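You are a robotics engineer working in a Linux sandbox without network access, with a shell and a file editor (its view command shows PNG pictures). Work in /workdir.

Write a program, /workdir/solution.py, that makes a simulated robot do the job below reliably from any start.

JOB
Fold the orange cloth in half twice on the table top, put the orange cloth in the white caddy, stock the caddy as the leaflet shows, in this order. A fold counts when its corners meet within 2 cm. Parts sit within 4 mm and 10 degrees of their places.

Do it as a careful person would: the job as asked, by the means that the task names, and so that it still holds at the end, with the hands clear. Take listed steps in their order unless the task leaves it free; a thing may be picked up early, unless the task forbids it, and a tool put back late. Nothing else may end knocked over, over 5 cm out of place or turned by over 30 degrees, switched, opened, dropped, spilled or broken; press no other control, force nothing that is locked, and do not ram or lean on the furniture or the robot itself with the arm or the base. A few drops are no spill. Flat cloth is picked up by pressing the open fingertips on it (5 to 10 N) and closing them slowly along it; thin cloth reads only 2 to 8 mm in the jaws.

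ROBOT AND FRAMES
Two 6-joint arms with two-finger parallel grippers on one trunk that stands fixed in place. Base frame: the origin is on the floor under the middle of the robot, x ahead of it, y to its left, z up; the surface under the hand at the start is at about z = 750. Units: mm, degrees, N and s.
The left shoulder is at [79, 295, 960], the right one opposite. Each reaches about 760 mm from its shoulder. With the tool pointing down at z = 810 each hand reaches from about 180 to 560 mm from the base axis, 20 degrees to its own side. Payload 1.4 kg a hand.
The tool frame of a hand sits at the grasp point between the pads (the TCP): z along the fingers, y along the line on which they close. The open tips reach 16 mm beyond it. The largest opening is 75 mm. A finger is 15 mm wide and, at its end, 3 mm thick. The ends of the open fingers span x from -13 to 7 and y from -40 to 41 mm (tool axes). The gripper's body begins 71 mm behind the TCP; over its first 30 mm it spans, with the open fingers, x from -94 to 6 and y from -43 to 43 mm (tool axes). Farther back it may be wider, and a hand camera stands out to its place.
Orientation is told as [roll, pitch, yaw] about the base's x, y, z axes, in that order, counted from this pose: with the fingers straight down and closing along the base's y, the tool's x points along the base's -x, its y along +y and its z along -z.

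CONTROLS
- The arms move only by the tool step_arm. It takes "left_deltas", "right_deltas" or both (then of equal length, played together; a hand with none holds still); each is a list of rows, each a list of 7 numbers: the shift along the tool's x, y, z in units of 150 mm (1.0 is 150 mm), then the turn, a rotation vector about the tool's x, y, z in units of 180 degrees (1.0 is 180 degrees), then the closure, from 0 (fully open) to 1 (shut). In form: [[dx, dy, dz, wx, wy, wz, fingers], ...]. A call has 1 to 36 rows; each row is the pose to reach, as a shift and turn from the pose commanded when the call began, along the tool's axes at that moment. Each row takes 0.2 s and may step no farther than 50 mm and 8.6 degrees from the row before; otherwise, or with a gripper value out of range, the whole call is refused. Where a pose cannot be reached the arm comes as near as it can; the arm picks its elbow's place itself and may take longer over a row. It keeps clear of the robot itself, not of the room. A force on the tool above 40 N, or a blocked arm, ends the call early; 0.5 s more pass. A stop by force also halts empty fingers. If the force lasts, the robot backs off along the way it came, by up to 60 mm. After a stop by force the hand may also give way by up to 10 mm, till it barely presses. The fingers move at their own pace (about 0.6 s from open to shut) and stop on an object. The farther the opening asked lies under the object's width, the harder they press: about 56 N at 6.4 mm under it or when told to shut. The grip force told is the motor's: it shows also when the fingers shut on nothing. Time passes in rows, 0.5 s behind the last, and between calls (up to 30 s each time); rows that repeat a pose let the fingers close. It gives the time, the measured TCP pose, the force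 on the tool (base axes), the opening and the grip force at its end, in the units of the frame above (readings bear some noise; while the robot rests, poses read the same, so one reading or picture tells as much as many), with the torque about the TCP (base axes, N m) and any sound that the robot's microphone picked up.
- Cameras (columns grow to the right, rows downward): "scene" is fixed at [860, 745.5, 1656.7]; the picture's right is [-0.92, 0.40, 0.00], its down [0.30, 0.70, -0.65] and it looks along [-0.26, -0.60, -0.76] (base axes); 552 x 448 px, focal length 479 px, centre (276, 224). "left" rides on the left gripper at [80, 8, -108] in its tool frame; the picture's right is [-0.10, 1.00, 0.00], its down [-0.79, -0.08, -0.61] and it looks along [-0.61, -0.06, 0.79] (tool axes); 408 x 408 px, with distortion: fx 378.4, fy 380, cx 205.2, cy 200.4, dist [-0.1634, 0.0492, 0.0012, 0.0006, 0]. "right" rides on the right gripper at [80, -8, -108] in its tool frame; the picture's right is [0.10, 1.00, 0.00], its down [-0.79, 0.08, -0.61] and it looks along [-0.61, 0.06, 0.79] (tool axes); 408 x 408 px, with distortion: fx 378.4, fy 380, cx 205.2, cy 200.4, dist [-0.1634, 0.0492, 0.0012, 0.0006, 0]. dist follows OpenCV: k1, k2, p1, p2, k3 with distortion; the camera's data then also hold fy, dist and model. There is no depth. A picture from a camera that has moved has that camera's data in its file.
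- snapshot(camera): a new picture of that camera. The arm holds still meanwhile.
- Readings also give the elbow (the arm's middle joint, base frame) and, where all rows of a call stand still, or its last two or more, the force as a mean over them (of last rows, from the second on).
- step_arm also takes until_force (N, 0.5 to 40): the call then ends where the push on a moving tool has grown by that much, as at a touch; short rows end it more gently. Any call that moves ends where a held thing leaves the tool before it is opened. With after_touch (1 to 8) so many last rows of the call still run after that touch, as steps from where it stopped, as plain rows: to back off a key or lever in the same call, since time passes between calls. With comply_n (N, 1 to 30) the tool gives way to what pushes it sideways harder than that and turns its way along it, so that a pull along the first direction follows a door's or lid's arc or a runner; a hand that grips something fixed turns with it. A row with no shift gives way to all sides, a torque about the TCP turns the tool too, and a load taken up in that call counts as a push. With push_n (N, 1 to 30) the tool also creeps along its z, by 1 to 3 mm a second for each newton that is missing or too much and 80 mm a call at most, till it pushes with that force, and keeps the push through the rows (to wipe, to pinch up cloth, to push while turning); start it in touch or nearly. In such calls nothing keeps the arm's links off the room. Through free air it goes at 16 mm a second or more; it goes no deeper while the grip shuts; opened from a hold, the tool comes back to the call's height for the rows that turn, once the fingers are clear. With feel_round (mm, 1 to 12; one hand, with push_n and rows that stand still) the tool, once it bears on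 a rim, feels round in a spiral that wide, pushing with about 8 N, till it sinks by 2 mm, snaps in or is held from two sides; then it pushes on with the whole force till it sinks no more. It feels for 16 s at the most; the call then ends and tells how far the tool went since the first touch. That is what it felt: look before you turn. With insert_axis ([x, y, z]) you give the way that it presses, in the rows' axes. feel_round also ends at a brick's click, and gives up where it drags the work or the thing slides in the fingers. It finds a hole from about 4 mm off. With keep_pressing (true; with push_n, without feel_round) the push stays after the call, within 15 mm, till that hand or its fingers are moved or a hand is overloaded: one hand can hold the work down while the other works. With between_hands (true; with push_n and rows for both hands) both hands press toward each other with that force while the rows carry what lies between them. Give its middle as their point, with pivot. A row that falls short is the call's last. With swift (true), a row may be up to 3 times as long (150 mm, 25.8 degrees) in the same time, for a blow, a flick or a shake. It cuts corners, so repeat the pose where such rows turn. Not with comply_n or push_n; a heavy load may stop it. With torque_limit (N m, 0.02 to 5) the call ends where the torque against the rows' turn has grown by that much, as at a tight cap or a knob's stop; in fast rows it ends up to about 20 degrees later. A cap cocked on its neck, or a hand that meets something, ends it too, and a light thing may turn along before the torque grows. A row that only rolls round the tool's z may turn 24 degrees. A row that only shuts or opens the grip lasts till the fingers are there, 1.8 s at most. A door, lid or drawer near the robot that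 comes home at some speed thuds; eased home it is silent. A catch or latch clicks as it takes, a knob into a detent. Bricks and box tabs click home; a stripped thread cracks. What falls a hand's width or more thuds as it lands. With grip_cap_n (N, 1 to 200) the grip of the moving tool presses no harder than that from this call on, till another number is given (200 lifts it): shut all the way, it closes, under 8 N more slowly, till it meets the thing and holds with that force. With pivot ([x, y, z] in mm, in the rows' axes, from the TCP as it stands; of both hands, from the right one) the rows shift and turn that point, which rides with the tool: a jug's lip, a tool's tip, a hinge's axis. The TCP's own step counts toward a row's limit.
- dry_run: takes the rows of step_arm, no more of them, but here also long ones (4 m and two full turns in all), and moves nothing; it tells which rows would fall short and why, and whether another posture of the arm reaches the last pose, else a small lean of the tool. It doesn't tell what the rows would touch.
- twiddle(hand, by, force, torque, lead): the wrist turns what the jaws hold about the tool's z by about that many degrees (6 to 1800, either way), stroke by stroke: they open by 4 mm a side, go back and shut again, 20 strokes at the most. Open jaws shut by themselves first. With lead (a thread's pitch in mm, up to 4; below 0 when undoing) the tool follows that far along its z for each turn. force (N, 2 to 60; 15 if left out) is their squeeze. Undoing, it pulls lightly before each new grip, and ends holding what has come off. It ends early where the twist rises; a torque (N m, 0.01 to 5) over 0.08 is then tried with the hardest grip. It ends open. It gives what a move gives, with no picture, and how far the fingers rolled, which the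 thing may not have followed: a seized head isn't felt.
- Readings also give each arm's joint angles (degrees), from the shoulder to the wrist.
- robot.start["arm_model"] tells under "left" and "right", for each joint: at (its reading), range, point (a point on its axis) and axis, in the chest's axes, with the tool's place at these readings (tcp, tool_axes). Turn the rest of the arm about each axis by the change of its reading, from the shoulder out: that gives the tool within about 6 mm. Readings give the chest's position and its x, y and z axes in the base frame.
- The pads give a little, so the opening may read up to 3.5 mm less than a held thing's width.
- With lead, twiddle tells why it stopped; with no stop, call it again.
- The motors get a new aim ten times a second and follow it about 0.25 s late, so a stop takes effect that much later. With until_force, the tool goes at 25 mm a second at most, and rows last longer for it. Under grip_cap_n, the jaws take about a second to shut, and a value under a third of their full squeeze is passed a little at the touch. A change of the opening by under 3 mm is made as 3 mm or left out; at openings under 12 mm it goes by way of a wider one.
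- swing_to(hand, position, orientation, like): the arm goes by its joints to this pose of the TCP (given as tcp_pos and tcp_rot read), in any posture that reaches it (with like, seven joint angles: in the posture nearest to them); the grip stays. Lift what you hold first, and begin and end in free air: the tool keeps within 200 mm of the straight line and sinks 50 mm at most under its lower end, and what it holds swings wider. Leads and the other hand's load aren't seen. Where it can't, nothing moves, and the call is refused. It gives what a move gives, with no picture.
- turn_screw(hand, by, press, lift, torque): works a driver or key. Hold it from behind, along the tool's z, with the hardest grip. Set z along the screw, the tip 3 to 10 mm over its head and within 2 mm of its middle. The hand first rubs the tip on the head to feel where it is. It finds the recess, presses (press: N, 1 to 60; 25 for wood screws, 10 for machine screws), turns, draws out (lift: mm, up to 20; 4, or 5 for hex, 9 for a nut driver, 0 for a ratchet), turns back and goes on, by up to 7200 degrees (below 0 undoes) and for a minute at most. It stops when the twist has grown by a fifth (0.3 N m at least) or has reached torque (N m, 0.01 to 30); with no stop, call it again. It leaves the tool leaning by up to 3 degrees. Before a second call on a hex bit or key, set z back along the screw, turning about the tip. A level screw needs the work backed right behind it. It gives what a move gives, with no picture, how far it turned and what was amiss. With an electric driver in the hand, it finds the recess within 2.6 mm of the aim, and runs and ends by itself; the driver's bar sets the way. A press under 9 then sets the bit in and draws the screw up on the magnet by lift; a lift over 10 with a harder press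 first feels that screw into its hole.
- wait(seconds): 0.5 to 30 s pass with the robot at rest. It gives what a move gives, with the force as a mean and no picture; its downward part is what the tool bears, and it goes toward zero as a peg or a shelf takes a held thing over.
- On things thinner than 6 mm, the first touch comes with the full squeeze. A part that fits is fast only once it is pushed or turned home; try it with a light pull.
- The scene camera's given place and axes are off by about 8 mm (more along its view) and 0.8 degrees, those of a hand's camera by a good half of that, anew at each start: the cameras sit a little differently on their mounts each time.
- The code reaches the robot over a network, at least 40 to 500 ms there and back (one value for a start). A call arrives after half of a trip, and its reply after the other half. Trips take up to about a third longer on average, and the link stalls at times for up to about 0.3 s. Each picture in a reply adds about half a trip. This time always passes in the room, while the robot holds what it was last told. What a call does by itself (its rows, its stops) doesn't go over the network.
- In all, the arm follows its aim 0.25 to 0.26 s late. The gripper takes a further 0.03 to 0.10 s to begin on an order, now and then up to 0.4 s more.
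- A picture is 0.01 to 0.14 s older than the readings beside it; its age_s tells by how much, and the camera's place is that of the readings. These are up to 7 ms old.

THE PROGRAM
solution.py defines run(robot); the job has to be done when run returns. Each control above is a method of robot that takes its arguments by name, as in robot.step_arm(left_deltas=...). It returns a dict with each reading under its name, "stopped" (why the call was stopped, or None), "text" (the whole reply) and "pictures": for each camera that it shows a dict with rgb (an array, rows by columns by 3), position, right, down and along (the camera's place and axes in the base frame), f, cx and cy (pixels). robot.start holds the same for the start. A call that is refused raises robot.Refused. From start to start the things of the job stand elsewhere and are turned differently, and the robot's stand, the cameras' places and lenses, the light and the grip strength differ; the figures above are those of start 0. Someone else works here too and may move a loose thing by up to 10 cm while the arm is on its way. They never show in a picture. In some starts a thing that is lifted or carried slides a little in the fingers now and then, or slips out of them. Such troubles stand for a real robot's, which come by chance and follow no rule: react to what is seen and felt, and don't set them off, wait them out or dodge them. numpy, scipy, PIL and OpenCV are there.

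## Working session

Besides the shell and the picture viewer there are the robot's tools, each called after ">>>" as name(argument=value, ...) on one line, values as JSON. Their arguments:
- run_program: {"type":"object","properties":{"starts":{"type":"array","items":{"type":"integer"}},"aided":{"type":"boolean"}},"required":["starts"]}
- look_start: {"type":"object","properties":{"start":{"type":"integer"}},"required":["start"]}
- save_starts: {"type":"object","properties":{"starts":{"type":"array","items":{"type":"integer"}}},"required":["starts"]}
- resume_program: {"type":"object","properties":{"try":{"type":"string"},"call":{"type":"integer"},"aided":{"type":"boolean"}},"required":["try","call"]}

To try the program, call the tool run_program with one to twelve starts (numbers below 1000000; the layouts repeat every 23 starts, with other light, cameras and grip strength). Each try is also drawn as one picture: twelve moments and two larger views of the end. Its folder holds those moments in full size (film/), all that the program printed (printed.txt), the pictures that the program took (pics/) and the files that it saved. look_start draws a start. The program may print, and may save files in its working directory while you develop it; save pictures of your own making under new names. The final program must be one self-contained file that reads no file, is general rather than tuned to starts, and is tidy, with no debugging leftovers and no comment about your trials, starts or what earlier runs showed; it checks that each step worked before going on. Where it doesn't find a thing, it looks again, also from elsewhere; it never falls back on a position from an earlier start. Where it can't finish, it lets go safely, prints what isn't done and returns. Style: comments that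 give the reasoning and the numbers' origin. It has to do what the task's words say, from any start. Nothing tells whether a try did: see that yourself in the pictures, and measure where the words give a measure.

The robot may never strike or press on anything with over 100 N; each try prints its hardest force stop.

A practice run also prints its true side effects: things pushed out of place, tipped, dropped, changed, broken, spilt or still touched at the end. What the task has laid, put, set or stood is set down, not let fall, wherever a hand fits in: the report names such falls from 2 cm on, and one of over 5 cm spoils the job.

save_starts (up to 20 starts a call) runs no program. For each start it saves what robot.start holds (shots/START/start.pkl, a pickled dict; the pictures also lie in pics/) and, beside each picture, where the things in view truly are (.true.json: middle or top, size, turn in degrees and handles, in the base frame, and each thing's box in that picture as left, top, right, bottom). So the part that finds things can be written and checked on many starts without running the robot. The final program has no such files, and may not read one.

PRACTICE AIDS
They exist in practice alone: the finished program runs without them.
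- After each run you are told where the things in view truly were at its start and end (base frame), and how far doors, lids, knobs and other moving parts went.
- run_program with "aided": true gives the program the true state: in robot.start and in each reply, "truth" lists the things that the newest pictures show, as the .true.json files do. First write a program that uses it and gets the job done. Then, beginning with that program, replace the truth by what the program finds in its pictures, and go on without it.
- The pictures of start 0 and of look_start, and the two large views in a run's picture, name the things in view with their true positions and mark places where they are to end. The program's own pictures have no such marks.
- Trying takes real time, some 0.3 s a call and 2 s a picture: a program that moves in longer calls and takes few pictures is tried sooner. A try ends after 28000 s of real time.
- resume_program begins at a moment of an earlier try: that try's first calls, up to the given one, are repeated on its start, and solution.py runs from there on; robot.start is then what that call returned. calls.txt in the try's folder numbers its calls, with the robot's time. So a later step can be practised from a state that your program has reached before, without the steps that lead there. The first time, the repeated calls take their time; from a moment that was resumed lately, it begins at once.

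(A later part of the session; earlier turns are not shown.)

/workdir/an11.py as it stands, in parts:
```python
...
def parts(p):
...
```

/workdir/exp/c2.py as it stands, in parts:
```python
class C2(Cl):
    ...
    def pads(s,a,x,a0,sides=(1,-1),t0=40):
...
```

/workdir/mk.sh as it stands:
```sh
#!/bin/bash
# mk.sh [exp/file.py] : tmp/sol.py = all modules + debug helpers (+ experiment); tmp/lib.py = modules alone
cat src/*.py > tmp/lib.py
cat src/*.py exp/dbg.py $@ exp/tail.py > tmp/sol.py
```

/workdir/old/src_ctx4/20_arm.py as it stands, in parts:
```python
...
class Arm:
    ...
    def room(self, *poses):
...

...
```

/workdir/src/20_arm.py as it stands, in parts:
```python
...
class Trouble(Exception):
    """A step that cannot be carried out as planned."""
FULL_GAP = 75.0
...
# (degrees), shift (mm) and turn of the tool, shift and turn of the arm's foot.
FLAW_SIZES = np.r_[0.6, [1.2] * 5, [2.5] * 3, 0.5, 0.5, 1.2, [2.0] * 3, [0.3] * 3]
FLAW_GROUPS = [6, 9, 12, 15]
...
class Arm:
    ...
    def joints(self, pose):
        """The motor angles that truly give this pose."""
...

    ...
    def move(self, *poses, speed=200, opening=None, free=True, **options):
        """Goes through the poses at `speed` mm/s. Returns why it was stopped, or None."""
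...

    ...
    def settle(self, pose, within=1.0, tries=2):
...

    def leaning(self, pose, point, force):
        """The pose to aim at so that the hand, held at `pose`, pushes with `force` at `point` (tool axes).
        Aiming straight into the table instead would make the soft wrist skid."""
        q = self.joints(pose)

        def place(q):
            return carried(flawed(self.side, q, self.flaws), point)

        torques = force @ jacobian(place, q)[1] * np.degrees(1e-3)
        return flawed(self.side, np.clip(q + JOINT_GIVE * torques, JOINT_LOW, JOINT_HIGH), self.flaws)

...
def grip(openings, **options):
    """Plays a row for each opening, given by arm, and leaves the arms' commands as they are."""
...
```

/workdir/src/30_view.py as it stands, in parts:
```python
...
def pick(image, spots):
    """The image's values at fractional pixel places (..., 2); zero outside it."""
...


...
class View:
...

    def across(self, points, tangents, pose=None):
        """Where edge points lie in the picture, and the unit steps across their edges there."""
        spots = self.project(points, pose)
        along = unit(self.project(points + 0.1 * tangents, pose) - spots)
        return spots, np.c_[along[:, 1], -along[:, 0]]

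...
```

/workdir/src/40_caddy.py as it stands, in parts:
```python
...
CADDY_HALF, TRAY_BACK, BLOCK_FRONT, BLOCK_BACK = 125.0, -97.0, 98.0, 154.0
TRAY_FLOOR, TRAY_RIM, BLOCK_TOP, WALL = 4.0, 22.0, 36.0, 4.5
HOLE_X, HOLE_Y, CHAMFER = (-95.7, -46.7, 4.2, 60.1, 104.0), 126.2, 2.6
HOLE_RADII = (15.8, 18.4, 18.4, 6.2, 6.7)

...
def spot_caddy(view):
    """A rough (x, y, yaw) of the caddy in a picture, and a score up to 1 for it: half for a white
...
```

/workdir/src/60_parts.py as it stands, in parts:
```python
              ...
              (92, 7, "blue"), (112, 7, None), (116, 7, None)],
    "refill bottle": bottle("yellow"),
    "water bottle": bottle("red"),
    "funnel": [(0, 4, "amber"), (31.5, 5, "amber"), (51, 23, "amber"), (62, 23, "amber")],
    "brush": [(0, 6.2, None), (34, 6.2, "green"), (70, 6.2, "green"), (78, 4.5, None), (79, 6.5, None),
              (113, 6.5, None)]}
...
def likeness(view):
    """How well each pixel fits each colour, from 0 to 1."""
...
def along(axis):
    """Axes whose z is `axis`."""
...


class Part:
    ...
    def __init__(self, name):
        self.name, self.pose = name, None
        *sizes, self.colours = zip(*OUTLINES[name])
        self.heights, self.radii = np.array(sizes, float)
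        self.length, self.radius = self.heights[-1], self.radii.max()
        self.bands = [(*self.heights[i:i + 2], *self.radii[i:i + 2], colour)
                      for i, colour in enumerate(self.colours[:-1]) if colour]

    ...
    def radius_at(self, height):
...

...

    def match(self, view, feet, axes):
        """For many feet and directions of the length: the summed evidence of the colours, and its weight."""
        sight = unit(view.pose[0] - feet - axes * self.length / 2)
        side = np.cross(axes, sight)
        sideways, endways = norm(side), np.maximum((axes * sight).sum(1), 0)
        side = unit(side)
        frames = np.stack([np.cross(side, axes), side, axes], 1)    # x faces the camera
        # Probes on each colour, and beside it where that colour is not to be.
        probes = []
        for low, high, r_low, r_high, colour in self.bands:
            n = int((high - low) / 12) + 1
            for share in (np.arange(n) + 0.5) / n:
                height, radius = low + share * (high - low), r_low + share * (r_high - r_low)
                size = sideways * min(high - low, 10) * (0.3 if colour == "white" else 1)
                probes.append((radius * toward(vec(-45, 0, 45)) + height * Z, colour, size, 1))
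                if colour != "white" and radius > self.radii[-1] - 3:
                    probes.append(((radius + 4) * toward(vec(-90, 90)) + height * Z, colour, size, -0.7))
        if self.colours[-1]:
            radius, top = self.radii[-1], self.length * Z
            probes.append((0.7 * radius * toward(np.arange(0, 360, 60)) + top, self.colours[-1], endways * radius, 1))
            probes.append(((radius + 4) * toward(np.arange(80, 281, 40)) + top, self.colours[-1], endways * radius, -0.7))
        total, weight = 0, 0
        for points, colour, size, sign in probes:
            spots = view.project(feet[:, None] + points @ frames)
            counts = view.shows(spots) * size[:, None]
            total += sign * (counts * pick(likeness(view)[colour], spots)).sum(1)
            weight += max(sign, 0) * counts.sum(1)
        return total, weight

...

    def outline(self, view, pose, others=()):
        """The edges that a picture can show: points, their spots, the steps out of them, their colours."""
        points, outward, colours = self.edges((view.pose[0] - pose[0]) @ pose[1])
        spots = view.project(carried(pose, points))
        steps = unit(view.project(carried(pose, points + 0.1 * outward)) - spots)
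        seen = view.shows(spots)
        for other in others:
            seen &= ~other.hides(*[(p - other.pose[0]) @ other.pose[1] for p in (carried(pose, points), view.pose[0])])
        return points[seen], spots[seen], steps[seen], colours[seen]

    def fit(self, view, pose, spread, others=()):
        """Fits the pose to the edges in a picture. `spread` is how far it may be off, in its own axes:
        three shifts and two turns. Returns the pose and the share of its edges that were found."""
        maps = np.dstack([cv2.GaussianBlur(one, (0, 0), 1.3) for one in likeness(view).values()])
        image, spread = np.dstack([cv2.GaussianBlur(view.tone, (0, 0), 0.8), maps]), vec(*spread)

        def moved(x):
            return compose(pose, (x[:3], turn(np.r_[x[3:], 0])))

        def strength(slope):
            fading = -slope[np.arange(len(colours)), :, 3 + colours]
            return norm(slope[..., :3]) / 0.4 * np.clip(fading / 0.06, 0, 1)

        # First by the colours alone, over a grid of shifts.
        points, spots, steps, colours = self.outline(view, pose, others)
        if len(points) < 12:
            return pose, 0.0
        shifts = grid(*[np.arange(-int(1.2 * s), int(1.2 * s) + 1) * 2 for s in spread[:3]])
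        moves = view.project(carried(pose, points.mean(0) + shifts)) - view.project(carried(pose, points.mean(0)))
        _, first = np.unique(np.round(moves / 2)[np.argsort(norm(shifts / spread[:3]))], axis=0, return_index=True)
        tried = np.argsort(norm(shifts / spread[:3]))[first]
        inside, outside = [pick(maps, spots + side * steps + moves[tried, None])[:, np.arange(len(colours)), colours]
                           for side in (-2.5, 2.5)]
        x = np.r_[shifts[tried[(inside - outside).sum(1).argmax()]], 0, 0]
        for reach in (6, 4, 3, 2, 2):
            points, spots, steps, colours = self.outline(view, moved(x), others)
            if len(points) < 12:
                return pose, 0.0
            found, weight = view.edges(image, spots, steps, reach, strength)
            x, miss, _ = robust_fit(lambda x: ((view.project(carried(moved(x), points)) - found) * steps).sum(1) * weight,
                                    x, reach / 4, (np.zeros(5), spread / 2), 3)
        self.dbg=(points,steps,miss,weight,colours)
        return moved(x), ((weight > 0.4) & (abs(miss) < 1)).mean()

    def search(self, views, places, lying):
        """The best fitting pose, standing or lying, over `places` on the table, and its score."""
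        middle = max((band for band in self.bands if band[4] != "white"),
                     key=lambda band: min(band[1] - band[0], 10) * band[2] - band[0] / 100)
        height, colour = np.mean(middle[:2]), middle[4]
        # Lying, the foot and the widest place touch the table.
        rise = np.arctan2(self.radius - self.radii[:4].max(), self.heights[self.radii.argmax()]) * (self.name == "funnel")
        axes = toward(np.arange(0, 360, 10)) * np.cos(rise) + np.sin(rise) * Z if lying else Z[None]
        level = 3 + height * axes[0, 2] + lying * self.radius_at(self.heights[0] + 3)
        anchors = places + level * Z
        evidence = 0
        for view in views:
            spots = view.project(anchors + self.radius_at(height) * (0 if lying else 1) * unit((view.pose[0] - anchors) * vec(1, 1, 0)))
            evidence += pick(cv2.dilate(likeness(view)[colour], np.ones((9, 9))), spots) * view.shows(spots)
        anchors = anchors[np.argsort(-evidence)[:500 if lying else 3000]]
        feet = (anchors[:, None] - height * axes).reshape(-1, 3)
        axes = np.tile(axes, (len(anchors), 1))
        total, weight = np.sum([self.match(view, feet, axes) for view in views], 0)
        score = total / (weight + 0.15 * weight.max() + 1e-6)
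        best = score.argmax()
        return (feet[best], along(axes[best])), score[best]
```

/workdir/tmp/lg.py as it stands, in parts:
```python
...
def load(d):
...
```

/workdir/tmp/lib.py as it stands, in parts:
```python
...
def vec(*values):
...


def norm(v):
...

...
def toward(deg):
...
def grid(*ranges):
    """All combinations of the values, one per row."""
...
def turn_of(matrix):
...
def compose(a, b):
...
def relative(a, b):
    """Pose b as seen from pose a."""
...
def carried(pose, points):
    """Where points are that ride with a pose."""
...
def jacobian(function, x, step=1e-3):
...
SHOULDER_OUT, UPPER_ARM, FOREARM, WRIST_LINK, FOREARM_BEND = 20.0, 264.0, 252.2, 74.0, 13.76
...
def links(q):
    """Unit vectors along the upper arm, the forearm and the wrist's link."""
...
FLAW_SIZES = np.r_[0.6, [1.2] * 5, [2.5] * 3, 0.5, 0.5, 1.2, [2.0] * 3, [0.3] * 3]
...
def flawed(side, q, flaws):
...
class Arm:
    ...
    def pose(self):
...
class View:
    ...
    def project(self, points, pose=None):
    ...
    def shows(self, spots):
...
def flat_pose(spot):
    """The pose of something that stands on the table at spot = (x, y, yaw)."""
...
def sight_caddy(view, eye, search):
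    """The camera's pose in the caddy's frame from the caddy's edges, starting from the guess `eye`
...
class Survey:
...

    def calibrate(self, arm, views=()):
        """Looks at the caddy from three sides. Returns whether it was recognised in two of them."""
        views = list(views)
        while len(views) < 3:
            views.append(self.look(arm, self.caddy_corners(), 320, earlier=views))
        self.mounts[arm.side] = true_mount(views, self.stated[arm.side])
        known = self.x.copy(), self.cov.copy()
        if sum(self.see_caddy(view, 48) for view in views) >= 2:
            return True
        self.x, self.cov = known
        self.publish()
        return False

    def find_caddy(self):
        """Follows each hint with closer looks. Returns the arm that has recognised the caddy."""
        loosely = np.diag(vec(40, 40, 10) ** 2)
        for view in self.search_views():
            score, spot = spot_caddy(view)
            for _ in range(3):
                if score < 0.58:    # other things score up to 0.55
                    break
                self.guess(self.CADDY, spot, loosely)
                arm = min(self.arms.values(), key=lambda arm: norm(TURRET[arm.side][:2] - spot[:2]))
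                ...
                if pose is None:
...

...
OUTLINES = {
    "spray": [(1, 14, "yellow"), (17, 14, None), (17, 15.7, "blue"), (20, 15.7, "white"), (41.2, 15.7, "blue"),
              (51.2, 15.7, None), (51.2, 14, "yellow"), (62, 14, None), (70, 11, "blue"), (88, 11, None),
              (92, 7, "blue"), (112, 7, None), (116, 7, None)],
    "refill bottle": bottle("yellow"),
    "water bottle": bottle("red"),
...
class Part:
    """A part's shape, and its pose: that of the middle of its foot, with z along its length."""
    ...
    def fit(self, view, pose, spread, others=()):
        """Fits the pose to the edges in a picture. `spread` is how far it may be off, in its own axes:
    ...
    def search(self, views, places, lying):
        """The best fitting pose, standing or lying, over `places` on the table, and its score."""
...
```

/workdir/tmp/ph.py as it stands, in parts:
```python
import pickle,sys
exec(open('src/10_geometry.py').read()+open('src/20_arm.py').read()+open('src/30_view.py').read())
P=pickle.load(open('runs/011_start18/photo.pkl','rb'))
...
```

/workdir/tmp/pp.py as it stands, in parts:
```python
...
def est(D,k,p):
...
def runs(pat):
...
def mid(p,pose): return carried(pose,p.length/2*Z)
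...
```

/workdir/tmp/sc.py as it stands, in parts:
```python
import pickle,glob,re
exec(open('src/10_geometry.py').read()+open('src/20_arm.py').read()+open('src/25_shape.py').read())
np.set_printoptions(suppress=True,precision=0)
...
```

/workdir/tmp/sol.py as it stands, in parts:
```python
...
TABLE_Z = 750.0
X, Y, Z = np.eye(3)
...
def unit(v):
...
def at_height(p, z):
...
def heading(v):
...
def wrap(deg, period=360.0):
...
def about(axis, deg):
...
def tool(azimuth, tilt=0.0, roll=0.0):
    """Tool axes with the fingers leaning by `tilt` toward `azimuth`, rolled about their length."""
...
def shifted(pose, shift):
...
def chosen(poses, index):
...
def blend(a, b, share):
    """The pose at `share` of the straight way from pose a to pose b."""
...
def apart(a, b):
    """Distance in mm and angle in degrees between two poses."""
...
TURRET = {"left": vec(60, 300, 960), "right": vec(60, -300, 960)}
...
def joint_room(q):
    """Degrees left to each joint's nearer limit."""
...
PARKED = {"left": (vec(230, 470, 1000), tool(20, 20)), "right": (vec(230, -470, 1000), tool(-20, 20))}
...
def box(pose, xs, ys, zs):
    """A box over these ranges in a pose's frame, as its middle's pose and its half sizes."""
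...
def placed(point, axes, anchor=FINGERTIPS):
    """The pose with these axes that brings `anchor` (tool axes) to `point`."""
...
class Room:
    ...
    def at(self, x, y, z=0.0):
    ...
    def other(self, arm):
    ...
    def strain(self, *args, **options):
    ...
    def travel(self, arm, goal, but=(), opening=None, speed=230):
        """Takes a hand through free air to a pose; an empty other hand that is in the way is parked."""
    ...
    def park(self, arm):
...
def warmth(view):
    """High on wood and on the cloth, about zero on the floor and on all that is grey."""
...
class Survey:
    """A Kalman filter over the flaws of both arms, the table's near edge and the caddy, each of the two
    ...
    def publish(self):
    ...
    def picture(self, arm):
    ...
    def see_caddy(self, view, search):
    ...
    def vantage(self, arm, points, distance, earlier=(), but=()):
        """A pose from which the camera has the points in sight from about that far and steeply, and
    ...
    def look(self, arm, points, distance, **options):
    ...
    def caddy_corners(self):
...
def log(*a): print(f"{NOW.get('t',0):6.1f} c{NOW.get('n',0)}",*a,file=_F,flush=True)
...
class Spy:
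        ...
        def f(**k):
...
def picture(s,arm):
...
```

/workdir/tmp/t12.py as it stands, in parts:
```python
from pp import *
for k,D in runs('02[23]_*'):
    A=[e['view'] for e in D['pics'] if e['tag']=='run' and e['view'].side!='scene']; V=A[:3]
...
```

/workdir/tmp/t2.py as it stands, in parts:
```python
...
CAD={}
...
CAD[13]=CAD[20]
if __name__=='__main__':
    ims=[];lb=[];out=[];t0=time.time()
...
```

```bash
cd /workdir && cat > tmp/t13.py <<'E'
from pp import *
import lib
# cache: true camera poses from caddy sightings and part positions in camera axes
if not os.path.exists('/workdir/tmp/sight.pkl'):
    out=[]
    for k,D in runs('02[23]_*'):
        A=[e['view'] for e in D['pics'] if e['tag']=='run' and e['view'].side!='scene']; V=A[:3]; C=[]; Q=[]
        for e in D['pics']:
            v=e['view']
            if e['tag'] in('calibrate','find_caddy'):
                r=sight_caddy(v,relative(flat_pose(D['x'][-3:]),v.pose),9)
                if r: C.append((v.side,v.q,*r))
        places=carried(D['frame'],grid(np.arange(250,760,4),np.arange(-10,300,4),(0,))); P={}
        for n in OUTLINES: p=P[n]=Part(n); p.pose=p.search(V,places,int(D['T'][n]['tilt']>30))[0]
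        for v in A:
            for n,p in P.items():
                if not v.shows(v.project(mid(p,p.pose))) or n in('brush','funnel'): continue
                l=not p.upright; pose,s=p.fit(v,p.pose,(10,10,10,5*l+2,5*l+2),[o for o in P.values() if o is not p])
                if s>.35: Q.append((v.side,v.q,(mid(p,pose)-v.pose[0])@v.pose[1],vec(*D['T'][n]['centre'])))
        out.append((k,D['mounts'],C,Q))
    pickle.dump(out,open('/workdir/tmp/sight.pkl','wb'))
data=pickle.load(open('/workdir/tmp/sight.pkl','rb'))
def lever(q):
    h=(links(q)@toward(q[0]))*vec(UPPER_ARM,FOREARM,WRIST_LINK+130); return np.r_[0,np.cumsum((h*vec(1.6,1.2,1))[::-1])[::-1],0,0]/700
def trial(m,sg,SZ=FLAW_SIZES,w=vec(0,1,1,1,0,0)):
    tot=0; ez=[]; ec=[]; exy=[]
    for k,M,C,Q in data:
        sl={'left':slice(0,19),'right':slice(19,38)}; pri=np.r_[SZ,sg,SZ,sg,50,50,10]; x0=np.r_[np.zeros(18),m,np.zeros(18),m,CAD[k%23]]
        def cam(s,q,x): f=x[sl[s]]; return compose(flawed(s,q+f[18]*w*lever(q),f[:18]),M[s])
        W=[np.linalg.cholesky(np.linalg.inv(np.linalg.inv(I)+np.diag(np.repeat([.7,.1],3)**2))).T for *_,I in C]
        def res(x):
            o=[(x-x0)/pri]
            for (s,q,eye,I),L in zip(C,W):
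                p,a=relative(flat_pose(x[-3:]),cam(s,q,x)); o.append(L@np.r_[p-eye[0],turn_of(a@eye[1].T)])
            return np.concatenate(o)
        x=x0.copy()
        for _ in range(2): r,J=jacobian(res,x); x=x-np.linalg.lstsq(J,r,rcond=None)[0]
        tot+=(res(x)**2).sum()+np.linalg.slogdet(J.T@J)[1]+2*np.log(pri).sum(); ec.append(norm((x[-3:]-CAD[k%23])[:2]))
        for s,q,p,t in Q:
            e=carried(cam(s,q,x),p)-carried(flat_pose(x[-3:]),(t-flat_pose(CAD[k%23])[0])@flat_pose(CAD[k%23])[1]); ez.append(e[2]); exy.append(norm(e[:2]))
    return f'{tot:.0f} caddy {np.mean(ec):.1f} z {np.mean(ez):.1f}+-{np.std(ez):.1f} xy {np.mean(exy):.1f}'
if __name__=='__main__':
  for m,sg in((0,.01),(0,.7),(.5,.4),(1,.4),(1.5,.4),(2,.4)): print(m,sg,trial(m,sg))
  for w in(vec(0,1,0,0,0,0),vec(0,0,1,0,0,0),vec(0,0,0,3,0,0)): print(w,trial(1,.4,w=w))
E
python tmp/t13.py
```

```text
0 0.01 1629 caddy 12.5 z -2.8+-2.7 xy 4.0
0 0.7 1630 caddy 12.5 z -2.0+-2.8 xy 4.1
0.5 0.4 1620 caddy 12.6 z -1.2+-2.8 xy 4.2
1 0.4 1626 caddy 12.7 z 0.0+-3.0 xy 4.7
1.5 0.4 1646 caddy 12.8 z 1.3+-3.3 xy 5.4
2 0.4 1680 caddy 12.9 z 2.5+-3.7 xy 6.3
[0. 1. 0. 0. 0. 0.] 1626 caddy 12.5 z -0.2+-3.1 xy 4.4
[0. 0. 1. 0. 0. 0.] 1627 caddy 12.7 z -2.7+-2.6 xy 4.0
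[0. 0. 0. 3. 0. 0.] 1643 caddy 12.6 z -2.4+-2.7 xy 4.3
```

```bash
cd /workdir && cat > tmp/t14.py <<'E'
from t13 import *
G={'j1':[0],'j2':[1],'j3':[2],'j4':[3],'j5':[4],'j6':[5],'ts':[6,7,8],'tt':[9,10],'tz':[11],'bs':[12,13],'bz':[14],'bt':[15,16]}
for g,i in G.items():
    o=[]
    for f in(.4,2.5):
        S=FLAW_SIZES.copy(); S[i]*=f; o.append(trial(.7,.3,S))
    print(g,' || '.join(o))
E
python tmp/t14.py
```

```text
j1 1628 caddy 10.7 z -0.7+-2.8 xy 4.5 || 1627 caddy 14.8 z -0.7+-2.9 xy 4.4
j2 1603 caddy 12.6 z -0.6+-2.8 xy 4.4 || 1647 caddy 12.7 z -0.7+-2.8 xy 4.4
j3 1620 caddy 12.0 z -0.5+-2.8 xy 4.5 || 1635 caddy 13.2 z -0.9+-3.1 xy 4.4
j4 1716 caddy 13.2 z -0.6+-3.0 xy 4.6 || 1610 caddy 12.5 z -0.7+-2.8 xy 4.4
j5 1673 caddy 12.2 z -0.4+-2.8 xy 4.7 || 1634 caddy 12.8 z -0.8+-2.9 xy 4.5
j6 1621 caddy 12.6 z -0.7+-2.8 xy 4.4 || 1631 caddy 12.7 z -0.7+-2.8 xy 4.4
ts 1769 caddy 14.0 z -1.3+-2.8 xy 4.3 || 1626 caddy 12.7 z -0.1+-3.6 xy 5.0
tt 1617 caddy 12.5 z -0.7+-2.8 xy 4.4 || 1673 caddy 12.7 z -0.7+-2.8 xy 4.4
tz 1616 caddy 12.6 z -0.7+-2.8 xy 4.4 || 1636 caddy 12.7 z -0.7+-2.8 xy 4.4
bs 1620 caddy 13.5 z -0.7+-2.8 xy 4.4 || 1622 caddy 10.6 z -0.6+-2.9 xy 4.4
bz 1619 caddy 12.7 z -0.8+-2.8 xy 4.4 || 1623 caddy 12.4 z -0.4+-3.0 xy 4.4
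bt 1691 caddy 12.6 z -0.1+-3.2 xy 4.6 || 1583 caddy 12.7 z -1.2+-2.8 xy 4.4
```

```bash
cd /workdir && python - <<'E'
s=open('src/20_arm.py').read()
s=s.replace("FLAW_SIZES = np.r_[0.6, [1.2] * 5, [2.5] * 3, 0.5, 0.5, 1.2, [2.0] * 3, [0.3] * 3]","FLAW_SIZES = np.r_[0.6, 0.6, 0.9, 2.0, 1.6, 1.2, [2.5] * 3, 0.4, 0.4, 0.9, [3.0] * 3, 0.6, 0.6, 0.3]")
s=s.replace('''    def leaning(self''','''    def relax(self):
        """Ends a push where the hand has got to, so that it does not spring on when it comes free."""
        self.move(self.pose, speed=60, free=False)

    def leaning(self''')
open('src/20_arm.py','w').write(s)
s=open('src/30_view.py').read()
s=s.replace('''    def across(self''','''    def without(self, balls):
        """This view with the balls (x, y, z, radius) marked as being in the way."""
        view = copy.copy(self)
        view.clear = self.clear.copy()
        depths = (balls[:, :3] - self.pose[0]) @ self.pose[1][:, 2]
        for spot, depth, radius in zip(self.project(balls[:, :3]), depths, balls[:, 3]):
            if depth > radius:
                cv2.circle(view.clear, spot.round().astype(int).tolist(), int(self.focal[0] * radius / depth) + 3, 0, -1)
        return view

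    def across(self''')
open('src/30_view.py','w').write(s)
s=open('src/60_parts.py').read()
s=s.replace('''[(0, 6.2, None), (34, 6.2, "green"), (70''','''[(0, 6.2, "green"), (33, 6.2, "green"), (70''')
s=s.replace('''        self.bands = [(''','''        self.slim = self.radii[0] < 10    # it stands only in a hole, or barely
        self.bands = [(''')
s=s.replace("def match(self, view, feet, axes):","def match(self, view, feet, axes, sunk):")
s=s.replace('''        for low, high, r_low, r_high, colour in self.bands:
            n = int(''','''        for low, high, r_low, r_high, colour in (band for band in self.bands if band[1] > sunk):
            n = int(''')
s=s.replace("def outline(self, view, pose, others=()):","def outline(self, view, pose, others, sunk):")
s=s.replace("        seen = view.shows(spots)\n        for other","        seen = view.shows(spots) & (points[:, 2] >= sunk)\n        for other")
s=s.replace("def fit(self, view, pose, spread, others=()):","def fit(self, view, pose, spread, others=(), sunk=0):")
s=s.replace("three shifts and two turns. Returns the pose and the share of its edges that were found.\"\"\"","three shifts and two turns. Its lowest `sunk` mm may be hidden in a hole. Returns the pose and\n        the share of its edges that were found.\"\"\"")
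s=s.replace("self.outline(view, pose, others)","self.outline(view, pose, others, sunk)").replace("self.outline(view, moved(x), others)","self.outline(view, moved(x), others, sunk)")
s=s.replace("        self.dbg=(points,steps,miss,weight,colours)\n","")
a=s.index('    def search')
s=s[:a]+'''    def search(self, views, places, lying):
        """The pose over `places` on the table, standing or lying, that fits the pictures' colours best."""
        low, high, radius, _, colour = max((band for band in self.bands if band[4] != "white"),
                                           key=lambda band: min(band[1] - band[0], 9) * band[2] + band[0] / 100)
        height = (low + high) / 2    # the middle of the most striking band: only places with its colour are tried
        # Lying, the foot and the widest place touch the table.
        rise = np.arctan2(self.radius - self.radii[0], self.heights[self.radii.argmax()]) * self.slim
        axes = toward(np.arange(0, 360, 10)) * np.cos(rise) + np.sin(rise) * Z if lying else Z[None]
        anchors = places + (3 + height * axes[0, 2] + lying * self.radii[0]) * Z
        evidence = 0
        for view in views:
            spots = view.project(anchors + radius * (not lying) * unit((view.pose[0] - anchors) * vec(1, 1, 0)))
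            evidence += pick(cv2.dilate(likeness(view)[colour], np.ones((9, 9))), spots) * view.shows(spots)
        anchors = anchors[np.argsort(-evidence)[:500 if lying else 3000]]
        feet, axes = (anchors[:, None] - height * axes).reshape(-1, 3), np.tile(axes, (len(anchors), 1))
        sunk = HOLE_DEPTH + 1 if self.slim and not lying else 0
        total, weight = np.sum([self.match(view, feet, axes, sunk) for view in views], 0)
        best = (total / (weight + 0.15 * weight.max() + 1e-6)).argmax()
        return feet[best], along(axes[best])
'''
open('src/60_parts.py','w').write(s)
s=open('src/40_caddy.py').read()
s=s.replace("HOLE_RADII = (15.8, 18.4, 18.4, 6.2, 6.7)","HOLE_RADII, HOLE_DEPTH = (15.8, 18.4, 18.4, 6.2, 6.7), 32.0")
open('src/40_caddy.py','w').write(s)
E
cat > src/65_kit.py <<'E'


# ------------------------------------------------------------------ handling the parts

SEEN = 0.27              # a part that is there shows 0.35 to 0.8 of its edges, a wrong guess under 0.25
PAD = vec(-3, 0, 0)      # tool axes: the place on the pads where a part's axis is to lie
# Heights at which a part is gripped: on its straight flank, with the fingertips just above a hole's rim.
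GRIP_HEIGHTS = {"spray": 58, "refill bottle": 57, "water bottle": 57, "funnel": 62, "brush": 62}
SEARCHED = 285           # mm from the table's edge: the strip in which the things of the job stand


def backed(pose, distance):
    return pose[0] - distance * pose[1][..., 2], pose[1]


class Kit:
    """Finds the five parts, and carries them."""

    def __init__(self, survey):
        self.survey, self.room, self.arms = survey, survey.room, list(survey.arms.values())
        self.parts = [Part(name) for name in OUTLINES]
        self.views = []

    def note(self, part, pose):
        part.pose = pose
        self.room.things.pop(part.name, None)
        if pose is not None:
            self.room.things[part.name] = part.balls()

    def others(self, part):
        return [other for other in self.parts if other is not part and other.pose is not None]

    def balls(self):
        return np.vstack([np.zeros((0, 4)), *[part.balls() for part in self.others(None)]])

    def check(self, part, view, pose, slack=10, sunk=None):
        """The pose near a guess at which a part rests, and the share of its edges that the picture shows."""
        upright = pose[1][2, 2] > 0.9
        if sunk is None:
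            sunk = (HOLE_DEPTH + 1) * (upright and part.slim)
        spread = (slack, slack, 6, 1, 1) if upright else (slack, 6, slack, 4, 12)
        pose, share = part.fit(view, pose, spread, self.others(part), sunk)
        return (pose[0], np.eye(3) if upright else along(pose[1][:, 2])), share

    def recognise(self, part, views):
        places = self.room.at(*grid(np.arange(-250, 800, 4), np.arange(-8, SEARCHED + 30, 4)).T)
        places = places[np.any([view.shows(view.project(places + 40 * Z)) for view in views], 0)]
        best = (SEEN, None)
        for lying in (False, True):
            guess = part.search(views, places, lying)
            fits = sorted((self.check(part, view, guess, 5) for view in views), key=lambda fit: -fit[1])[:2]
            if np.mean([share for _, share in fits]) > best[0]:
                best = np.mean([share for _, share in fits]), blend(fits[0][0], fits[1][0], 0.5)
                if best[0] > 0.5:
                    break
        return best[1]

    def find(self, parts, x=520):
        """Looks along the table, first around x, until these parts are found."""
        for part in parts:
            self.note(part, None)
        # An unknown part may stand anywhere.
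        self.room.boxes["unknown"] = [box(self.room.frame, (-900, 900), (0, 900), (0, 125))]
        self.views = []
        for middle in (x, x, x, x - 230, x - 230, x + 130, x + 130, x - 460, x - 460):
            area = self.room.at(*grid((middle - 125, middle + 125), (10, 250), (40,)).T)
            for arm in sorted(self.arms, key=lambda arm: norm(area.mean(0) - TURRET[arm.side])):
                pose = self.survey.vantage(arm, area, 380, self.views[-2:])
                if pose is not None:
                    self.room.travel(arm, pose, opening=FULL_GAP)
                    self.views.append(self.survey.picture(arm))
                    break
            for part in parts:
                if part.pose is None and len(self.views) >= 2:
                    self.note(part, self.recognise(part, self.views[-4:]))
            if all(part.pose is not None for part in parts):
                del self.room.boxes["unknown"]
                return
        raise Trouble("not found: " + ", ".join(part.name for part in parts if part.pose is None))

    def begin(self):
        self.find(self.parts)
        # Behind the strip stand other things: low ones first, then the leaflet, bottles and a carton.
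        frame, brush = self.room.frame, self.parts[-1]
        self.room.boxes["behind"] = [box(frame, (190, 900), (SEARCHED, 900), (0, 75)),
                                     box(frame, (-900, 900), (370, 900), (0, 280))]
        if brush.upright:    # it stands near the right end of a block, which may be turned by 15 degrees
            self.room.boxes["holder"] = [box((at_height(brush.pose[0], TABLE_Z), frame[1]), (-96, 30), (-35, 35), (0, 38))]

    def ratings(self, arm, poses, gap, part, retreat):
        """How ill each of many poses, with the way back from it, suits the hand; inf where it cannot be."""
        costs = np.full(len(poses[0]), np.inf)
        rooms = joint_room(arm.joints(poses))
        tried = np.flatnonzero(rooms.min(1) > 3)
        poses, but = chosen(poses, tried), (part.name, self.room.other(arm).side)
        misfits = np.hstack([self.room.misfits(arm, pose, gap, but) for pose in (poses, *retreat(poses))])
        cramped = (np.maximum(25 - rooms[tried], 0) ** 2).sum(1) / 400
        costs[tried] = np.where(misfits.max(1, initial=0) < 3, (misfits ** 2).sum(1) / 3 + cramped, np.inf)
        return costs

    def opening(self, part):
        return 2 * part.radius + 18

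    def reach_in(self, part, height):
        """How far the hand goes forward from where it looks to where it grips."""
        return part.length - height + 32 if part.upright else 65

    def plan(self, part, feet, heights):
        """The arm, the grip (as a pose of the hand in the part's frame) and the one of `feet` that best
        let the part be taken and set down upright."""
        tilts, azimuths = np.arange(-65, 66, 5 if not part.upright else 13), np.arange(0, 360, 12)
        grips = grid(heights, tilts, azimuths)
        local = placed(grips[:, :1] * Z, tool(grips[:, 2], grips[:, 1]), PAD)
        best, way_in = (np.inf, None), self.reach_in(part, min(heights))
        for arm in self.arms:
            taking = self.ratings(arm, compose(part.pose, local), self.opening(part), part,
                                  lambda poses: (backed(poses, way_in), shifted(poses, 45 * Z))).reshape(-1, len(azimuths))
            useful = np.flatnonzero(np.repeat(np.isfinite(taking.min(1)), len(azimuths)))
            for rank, foot in enumerate(feet if len(useful) else ()):
                setting = np.full(len(grips), np.inf)
                setting[useful] = self.ratings(arm, shifted(chosen(local, useful), foot), self.opening(part) - 6, part,
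                                               lambda poses: (backed(poses, 50), shifted(poses, 60 * Z)))
                costs = taking + setting.reshape(taking.shape).min(1, keepdims=True)
                # The camera sees a held part and its hole best when the hand leans a little.
                costs = costs.ravel() + ((grips[:, 1] - 15) / 40) ** 2 + 0.3 * rank
                if costs.min() < best[0]:
                    best = costs.min(), (arm, chosen(local, costs.argmin()), foot)
        if best[1] is None:
            raise Trouble(f"no hand can take the {part.name} and set it down")
        return best[1]

    def take(self, part, feet, heights):
        """Grips a part and lifts it. Returns the arm, the part's pose in its hand and where it is to go."""
        for _ in range(5):
            arm, local, foot = self.plan(part, feet, heights)
            way_in, before = self.reach_in(part, local[0][2]), part.pose
            self.room.travel(arm, backed(compose(before, local), way_in), (), FULL_GAP)
            pose, share = self.check(part, self.survey.picture(arm), before)
            if share < SEEN:
                self.find([part], self.room.local(before[0])[0])
                continue
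            self.note(part, pose)
            if apart(before, pose)[0] > 18:
                continue
            grasp = compose(pose, local)
            if not arm.move(backed(grasp, way_in - 10), backed(grasp, 14), speed=110, opening=self.opening(part)):
                arm.move(grasp, speed=50)
                arm.settle(grasp, 1.5)
                grip({arm: [0] * 3}, grip_cap_n=15 if part.name == "funnel" else 35)
                if abs(arm.gap + 1.5 - 2 * part.radius_at(local[0][2] - 4)) < 4.5:
                    # The pads have centred the part between them; its x axis is taken along theirs.
                    place, axes = relative(arm.pose, pose)
                    axis = unit(axes[:, 2] * vec(1, 0, 1))
                    self.note(part, None)
                    hold = self.load(arm, part, (place * vec(1, 0, 1), np.c_[np.cross(Y, axis), Y, axis]))
                    start = arm.pose
                    if arm.move(shifted(start, 12 * Z), shifted(start, 45 * Z), speed=60, free=False):
                        raise Trouble(f"the {part.name} did not come along")
                    return arm, hold, foot
                grip({arm: [self.opening(part)] * 2})
            arm.move(backed(arm.pose, way_in), speed=100)
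        raise Trouble(f"the {part.name} could not be gripped")

    @staticmethod
    def load(arm, part, hold):
        arm.load = part.balls(hold)
        return hold

    def in_hand(self, arm, part, hold, view):
        """Where a held part truly is: it may have slid, or turned between the pads."""
        fits = []
        for tilt in (0, 9, -9, 20, -20):
            guess = compose(arm.pose, compose((np.zeros(3), about(Y, tilt)), hold))
            fits.append(part.fit(view, guess, (8, 1.5, 10, 1.5, 8)))
            if fits[-1][1] > 0.4:
                break
        pose, share = max(fits, key=lambda fit: fit[1])
        return self.load(arm, part, relative(arm.pose, pose)) if share > 0.8 * SEEN else hold

    def setting(self, arm, part, hold, foot, like=None):
        """The hand's pose that stands the held part on `foot`, turned as it suits best or as in `like`."""
        azimuths = np.arange(0, 360, 6.0)
        grasp = relative(hold, (np.zeros(3), np.eye(3)))
        if like is not None:
            return compose((foot, about(Z, heading(like[1] @ hold[1][:, 1]) - 90)), grasp)
        poses = compose((foot, about(Z, azimuths)), grasp)
        load, arm.load = arm.load, arm.load[:0]
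        costs = self.ratings(arm, poses, self.opening(part) - 6, part, lambda poses: (backed(poses, 50), shifted(poses, 60 * Z)))
        arm.load = load
        if not np.isfinite(costs.min()):
            raise Trouble(f"the hand cannot set the {part.name} down as it holds it")
        return chosen(poses, costs.argmin())

    def release(self, arm, part, hold):
        """Opens the fingers where the part stands, draws back and takes a picture of it."""
        arm.relax()
        pose = compose(arm.pose, hold)
        grip({arm: [arm.gap + 6, self.opening(part) - 6]})
        arm.load = arm.load[:0]
        self.note(part, (pose[0], np.eye(3)))
        way_out, start = self.reach_in(part, norm(hold[0])), arm.pose
        arm.move(backed(start, 15), backed(start, 35), speed=70)
        arm.move(backed(start, way_out), speed=110, opening=min(self.opening(part) + 14, FULL_GAP))
        return self.survey.picture(arm)

    def free_spots(self):
        """Places well to the right of the cloth where the pictures show only board or only wood."""
        spots = self.room.at(*grid(np.arange(490, 690, 10), np.arange(40, 250, 10), (3,)).T)
        disc = np.vstack([radius * toward(np.arange(0, 360, 20)) for radius in (9, 18, 27)])
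        plain = 0
        for view in self.views:
            view = view.without(self.balls())
            seen = view.project(spots[:, None] + disc)
            brown = pick(cv2.GaussianBlur(warmth(view), (0, 0), 1.5), seen)
            even = (np.ptp(brown, axis=1) < 1.3) & (brown.min(1) > -1.6) & (brown.max(1) < 4)
            plain += np.where(even, 1, -1) * view.shows(seen).all(1)
        probes = np.c_[spots + 35 * Z, np.full(len(spots), 18)]
        air = np.minimum(self.room.air(probes, ("table",)), 50) - abs(self.room.local(spots)[:, 0] - 540) / 20
        chosen_spots = []
        for index in np.argsort(-air):
            if plain[index] > 0 and air[index] > 8 and all(norm(spots[index] - other) > 35 for other in chosen_spots):
                chosen_spots.append(spots[index])
        return chosen_spots[:5]

    def stand_up(self, part):
        """Takes a bottle aslant and stands it on a free place."""
        arm, hold, foot = self.take(part, self.free_spots(), (GRIP_HEIGHTS[part.name] - 5, GRIP_HEIGHTS[part.name] - 17))
        self.set_down(arm, part, hold, foot)

    def set_down(self, arm, part, hold, foot):
        pose = self.setting(arm, part, hold, foot)
        self.room.travel(arm, shifted(pose, 30 * Z), speed=170)
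        hold = self.in_hand(arm, part, hold, self.survey.picture(arm))
        pose = self.setting(arm, part, hold, foot, pose)
        arm.move(shifted(pose, 14 * Z), speed=60)
        arm.move(shifted(pose, -9 * Z), speed=25, free=False)    # the board is 6 thick: feel for either level
        pose, share = self.check(part, self.release(arm, part, hold), part.pose)
        if share < SEEN:
            raise Trouble(f"the {part.name} does not stand")
        self.note(part, pose)
E
cat > src/80_stock.py <<'E'


# ------------------------------------------------------------------ stocking the caddy

CADDY_MIDDLE = vec(0, (TRAY_BACK + BLOCK_BACK) / 2, 0)


class Stocking:
    """The holes are beyond the reach of an upright hand. So the caddy is drawn to the place where the
    cloth lay, with its holes toward the parts, and is put back afterwards."""

    def __init__(self, kit):
        self.kit, self.survey, self.room = kit, kit.survey, kit.room
        self.home = self.spot()
        self.seated = []

    def spot(self):
        """The caddy's middle and turn in the room's frame."""
        place, axes = relative(self.room.frame, self.survey.caddy)
        return np.r_[(place + axes @ CADDY_MIDDLE)[:2], heading(axes[:, 0])]

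    def pose(self, spots):
        axes = self.room.frame[1] @ about(Z, spots[..., 2])
        return self.room.at(spots[..., 0], spots[..., 1]) - axes @ CADDY_MIDDLE, axes

    def seat(self, part, caddy=None):
        """Where a part's foot belongs."""
        return carried(caddy or self.survey.caddy, vec(HOLE_X[self.kit.parts.index(part)], HOLE_Y, BLOCK_TOP - HOLE_DEPTH))

    def follow(self):
        for part in self.seated:
            self.kit.note(part, (self.seat(part), np.eye(3)))

    def locate(self, arm):
        """Looks for the caddy around where it is thought to be."""
        views = []
        for attempt in range(4):
            views.append(self.survey.look(arm, self.survey.caddy_corners(), 320 + 50 * attempt, earlier=views))
            view = views[-1].without(self.kit.balls())
            if self.survey.see_caddy(view, 30):
                return self.follow()
            score, spot = spot_caddy(view)    # someone may have moved it
            if score > 0.58 or attempt == 1:
                self.survey.guess(self.survey.CADDY, spot if score > 0.58 else self.survey.x[self.survey.CADDY],
                                  np.diag(vec(20, 20, 6) ** 2))
                self.follow()
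                if self.survey.see_caddy(views[-1].without(self.kit.balls()), 48):
                    return self.follow()
        raise Trouble("the caddy was lost from sight")

    def wall_grip(self, spots):
        """The arm and the grip on one of the tray's walls, in the caddy's frame, that suit the whole way."""
        side = CADDY_HALF - WALL / 2
        walls = np.array([*[(s * side, y, 90) for s in (-1, 1) for y in range(-75, 60, 20)],
                          *[(x, TRAY_BACK + WALL / 2, 0) for x in range(-100, 101, 25)]])
        grips = grid(range(len(walls)), (0, 180), range(-35, 46, 5))
        walls = walls[grips[:, 0].astype(int)]
        # The fingertips end 4 mm above the tray's floor.
        local = placed(np.c_[walls[:, :2], np.full(len(walls), TRAY_FLOOR + 7)], tool(walls[:, 2] + grips[:, 1], grips[:, 2]))
        riders = [part.name for part in self.seated]
        best = (np.inf, None, None)
        for arm in self.kit.arms:
            rooms = np.min([joint_room(arm.joints(compose(self.pose(spot), local))) for spot in spots], 0)
            tried = np.argsort(-rooms.min(1))[:150]
            costs = (np.maximum(20 - rooms[tried], 0) ** 2).sum(1) / 100 + 1000 * (rooms[tried].min(1) < 2)
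            but = ("caddy", self.room.other(arm).side)
            for i, spot in enumerate(spots):
                poses = compose(self.pose(spot), chosen(local, tried))
                costs += self.room.strain(arm, poses, 26, (*but, *riders, "cloth") if i else but) / (len(spots) if i else 1)
            if costs.min() < best[0]:
                best = costs.min(), arm, chosen(local, tried[costs.argmin()])
        if best[0] > 500:
            raise Trouble("no hand can draw the caddy")
        return best[1:]

    def draw(self, marks):
        """Slides the caddy through these spots by a wall of its tray."""
        for _ in range(3):
            way = np.vstack([self.spot(), marks])
            way[0, 2] = way[1, 2] + wrap(way[0, 2] - way[1, 2])
            spots = np.vstack([np.linspace(a, b, int(max(norm(b - a) / 25, 2)), endpoint=False)
                               for a, b in zip(way[:-1], way[1:])] + [way[-1]])
            arm, local = self.wall_grip(spots)
            self.room.park(self.room.other(arm))
            self.room.travel(arm, shifted(compose(self.survey.caddy, local), 55 * Z), opening=FULL_GAP)
            if not self.survey.see_caddy(self.survey.picture(arm).without(self.kit.balls()), 18):
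                self.locate(arm)
                self.room.travel(arm, shifted(compose(self.survey.caddy, local), 55 * Z))
            grasp = compose(self.survey.caddy, local)
            arm.move(shifted(grasp, 22 * Z), speed=100, opening=26)
            arm.move(grasp, speed=50)
            grip({arm: [0] * 2}, grip_cap_n=200)
            held = 0.8 < arm.gap < 9 and apart(arm.pose, grasp)[0] < 7
            if held:
                held = not arm.move(*[compose(self.pose(spot), local) for spot in spots[1:]], speed=70, free=False)
                arm.relax()
            place, axes = compose(arm.pose, relative(local, (np.zeros(3), np.eye(3))))
            moved = compose((place, axes), relative(self.survey.caddy, (np.zeros(3), np.eye(3))))
            self.survey.guess(self.survey.CADDY, np.r_[place[:2], heading(axes[:, 0])], np.diag(vec(12, 12, 5) ** 2))
            self.follow()
            if "cloth" in self.room.things:
                self.room.things["cloth"][:, :2] = carried(moved, self.room.things["cloth"][:, :3])[:, :2]
            grip({arm: [24] * 2})
            arm.move(shifted(arm.pose, 20 * Z), shifted(arm.pose, 60 * Z), speed=100)
            self.locate(arm)
            off = self.spot() - marks[-1]
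            if norm(off[:2]) < 22 and abs(wrap(off[2])) < 10:
                return
            # Go on from the mark that lies ahead.
            marks = marks[min(norm(way[:, None] - self.spot())[:, 0].argmin(), len(marks) - 1):]
        raise Trouble("the caddy could not be drawn to its place")

    def turning(self):
        """Where the caddy is turned: nearer to the edge, so that its corners clear the things behind."""
        return np.array([(self.home[0] + 20, 160, 0), (self.home[0] + 60, 150, -90)])

    def bring(self):
        # The parts' board reaches up to 140 mm to the left of the brush.
        lefts = self.room.local(self.kit.balls()[:, :3])[:, 0] - self.kit.balls()[:, 3]
        limit = min(lefts.min() - 18, self.room.local(self.kit.parts[-1].pose[0])[0] - 140)
        self.draw(np.vstack([self.turning(), (np.clip(limit - CADDY_HALF, 150, 300), 140, -90)]))

    def put_back(self):
        self.draw(np.vstack([self.turning()[::-1], self.home]))

    def sighted_seat(self, part, view):
        """A part's seat as this very picture shows it, which is free of the arm's errors."""
        if not self.survey.see_caddy(view, 15):
            return None
        sighting = sight_caddy(view, relative(self.survey.caddy, view.pose), 0)
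        if sighting is None:
            return self.seat(part)
        mouth = self.seat(part, (np.zeros(3), np.eye(3))) + HOLE_DEPTH * Z
        return carried(view.pose, (mouth - sighting[0][0]) @ sighting[0][1]) - HOLE_DEPTH * Z

    def insert(self, arm, part, hold):
        """Sets the held part into its hole. Returns its pose in the hand."""
        kit, foot = self.kit, self.seat(part)
        pose = kit.setting(arm, part, hold, foot)
        self.room.travel(arm, shifted(pose, (HOLE_DEPTH + 35) * Z), speed=170)
        for attempt in range(5):
            view = self.survey.picture(arm)
            hold = kit.in_hand(arm, part, hold, view)
            seen = self.sighted_seat(part, view.without(np.vstack([kit.balls(), part.balls(compose(arm.pose, hold))])))
            foot = foot if seen is None else seen
            pose = kit.setting(arm, part, hold, foot, pose)
            over = shifted(pose, (HOLE_DEPTH + (6 if attempt else 12)) * Z)
            arm.move(over, speed=60)
            if attempt:
                arm.settle(over, 1.2, 3)
                arm.move(shifted(pose, (HOLE_DEPTH - 14) * Z), speed=25, free=False)
                if (arm.pose[0] - pose[0])[2] < HOLE_DEPTH - 5:
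                    break
                arm.move(shifted(arm.pose, 12 * Z), speed=50, free=False)    # it stood on the rim
        else:
            raise Trouble(f"the {part.name} does not enter its hole")
        for push in (3, 10):
            # The hole leads now: go straight down from where it has put the hand.
            arm.move((at_height(arm.pose[0], pose[0][2] - push), pose[1]), speed=35, free=False)
            if (arm.pose[0] - pose[0])[2] < 3:
                break
        return hold

    def sits(self, part, view):
        """How far a part is off its seat (mm sideways, mm up) in a picture, or None if it isn't seen there."""
        foot = self.sighted_seat(part, view.without(self.kit.balls()))
        foot = self.seat(part) if foot is None else foot
        pose, share = part.fit(view, (foot + 5 * Z, np.eye(3)), (3, 3, 12, 3, 3), self.kit.others(part), HOLE_DEPTH + 1)
        off = carried(pose, HOLE_DEPTH * Z) - foot - HOLE_DEPTH * Z
        return (norm(off[:2]), off[2]) if share > SEEN else None

    def stock(self, part):
        kit = self.kit
        if not part.upright and not part.slim:
            kit.stand_up(part)
        arm, hold, _ = kit.take(part, [self.seat(part)], (GRIP_HEIGHTS[part.name],))
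        hold = self.insert(arm, part, hold)
        off = self.sits(part, kit.release(arm, part, hold))
        if off is None or max(off) > 4:
            raise Trouble(f"the {part.name} does not sit in its hole: {off}")
        self.seated.append(part)
        self.follow()
E
./mk.sh && cat > tmp/t15.py <<'E'
from pp import *
for k,D in runs('02[23]_*'):
    V=[e['view'] for e in D['pics'] if e['tag']=='run' and e['view'].side=='right'][:2]; t0=time.time()
    class Rb: start=pickle.load(open(f'/workdir/shots/{k%23}/start.pkl','rb'))
    S=Survey(Rb); S.x=D['x']; S.room.frame=D['frame']; S.publish(); K=Kit(S); out=[]
    for a in K.arms: a.reading=PARKED[a.side]
    for p in K.parts: K.note(p,K.recognise(p,V))
    out=[str(None if p.pose is None else round(norm(mid(p,p.pose)-est(D,k,D['T'][p.name]['centre'])))) for p in K.parts]
    K.views=V; K.find=lambda p:S.room.boxes.pop('unknown'); K.begin(); St=Stocking(K); t1=time.time()
    def show(a,l): return f"{a.side[0]}{np.degrees(np.arctan2(-l[1][2,0],-l[1][2,2])):.0f}"
    for p in K.parts:
        if not p.upright:
            fs=K.free_spots()
            try: a,l,f=K.plan(p,fs,(GRIP_HEIGHTS[p.name]-5,GRIP_HEIGHTS[p.name]-17)); out.append(f'up {p.name[:3]} {len(fs)} {show(a,l)} {S.room.local(f).round()[:2]}'); K.note(p,(f,np.eye(3)))
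            except Trouble as e: out.append(f'NO {p.name[:3]} {len(fs)} {S.room.local(p.pose[0]).round()} {heading(p.pose[1][:,2]@D["frame"][1]):.0f}'); K.note(p,(S.room.at(650,60),np.eye(3)))
    def draw(marks):
        way=np.vstack([St.spot(),marks]); spots=np.vstack([np.linspace(a,b,int(max(norm(b-a)/25,2)),endpoint=False) for a,b in zip(way[:-1],way[1:])]+[way[-1]])
        a,l=St.wall_grip(spots); out.append(f'draw {marks[-1][0]:.0f} {show(a,l)} {l[0][:2].round()}'); p=St.pose(marks[-1]); S.guess(S.CADDY,np.r_[p[0][:2],heading(p[1][:,0])],np.eye(3)); St.follow()
    St.draw=draw; St.bring()
    for p in K.parts:
        try: a,l,f=K.plan(p,[St.seat(p)],(GRIP_HEIGHTS[p.name],)); out.append(show(a,l))
        except Trouble as e: out.append('NO')
        St.seated.append(p); St.follow()
    St.put_back(); print(k,*out,f'{t1-t0:.1f} {time.time()-t1:.1f}')
E
python tmp/t15.py
```

```text
Traceback (most recent call last):
  File "/workdir/tmp/t15.py", line 19, in <module>
    St.draw=draw; St.bring()
                  ~~~~~~~~^^
  File "/workdir/tmp/lib.py", line 1629, in bring
    self.draw(np.vstack([self.turning(), (np.clip(limit - CADDY_HALF, 150, 300), 140, -90)]))
    ~~~~~~~~~^^^^^^^^^^^^^^^^^^^^^^^^^^^^^^^^^^^^^^^^^^^^^^^^^^^^^^^^^^^^^^^^^^^^^^^^^^^^^^^^
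  File "/workdir/tmp/t15.py", line 18, in draw
    a,l=St.wall_grip(spots); out.append(f'draw {marks[-1][0]:.0f} {show(a,l)} {l[0][:2].round()}'); p=St.pose(marks[-1]); S.guess(S.CADDY,np.r_[p[0][:2],heading(p[1][:,0])],np.eye(3)); St.follow()
        ~~~~~~~~~~~~^^^^^^^
  File "/workdir/tmp/lib.py", line 1581, in wall_grip
    raise Trouble("no hand can draw the caddy")
lib.Trouble: no hand can draw the caddy
```

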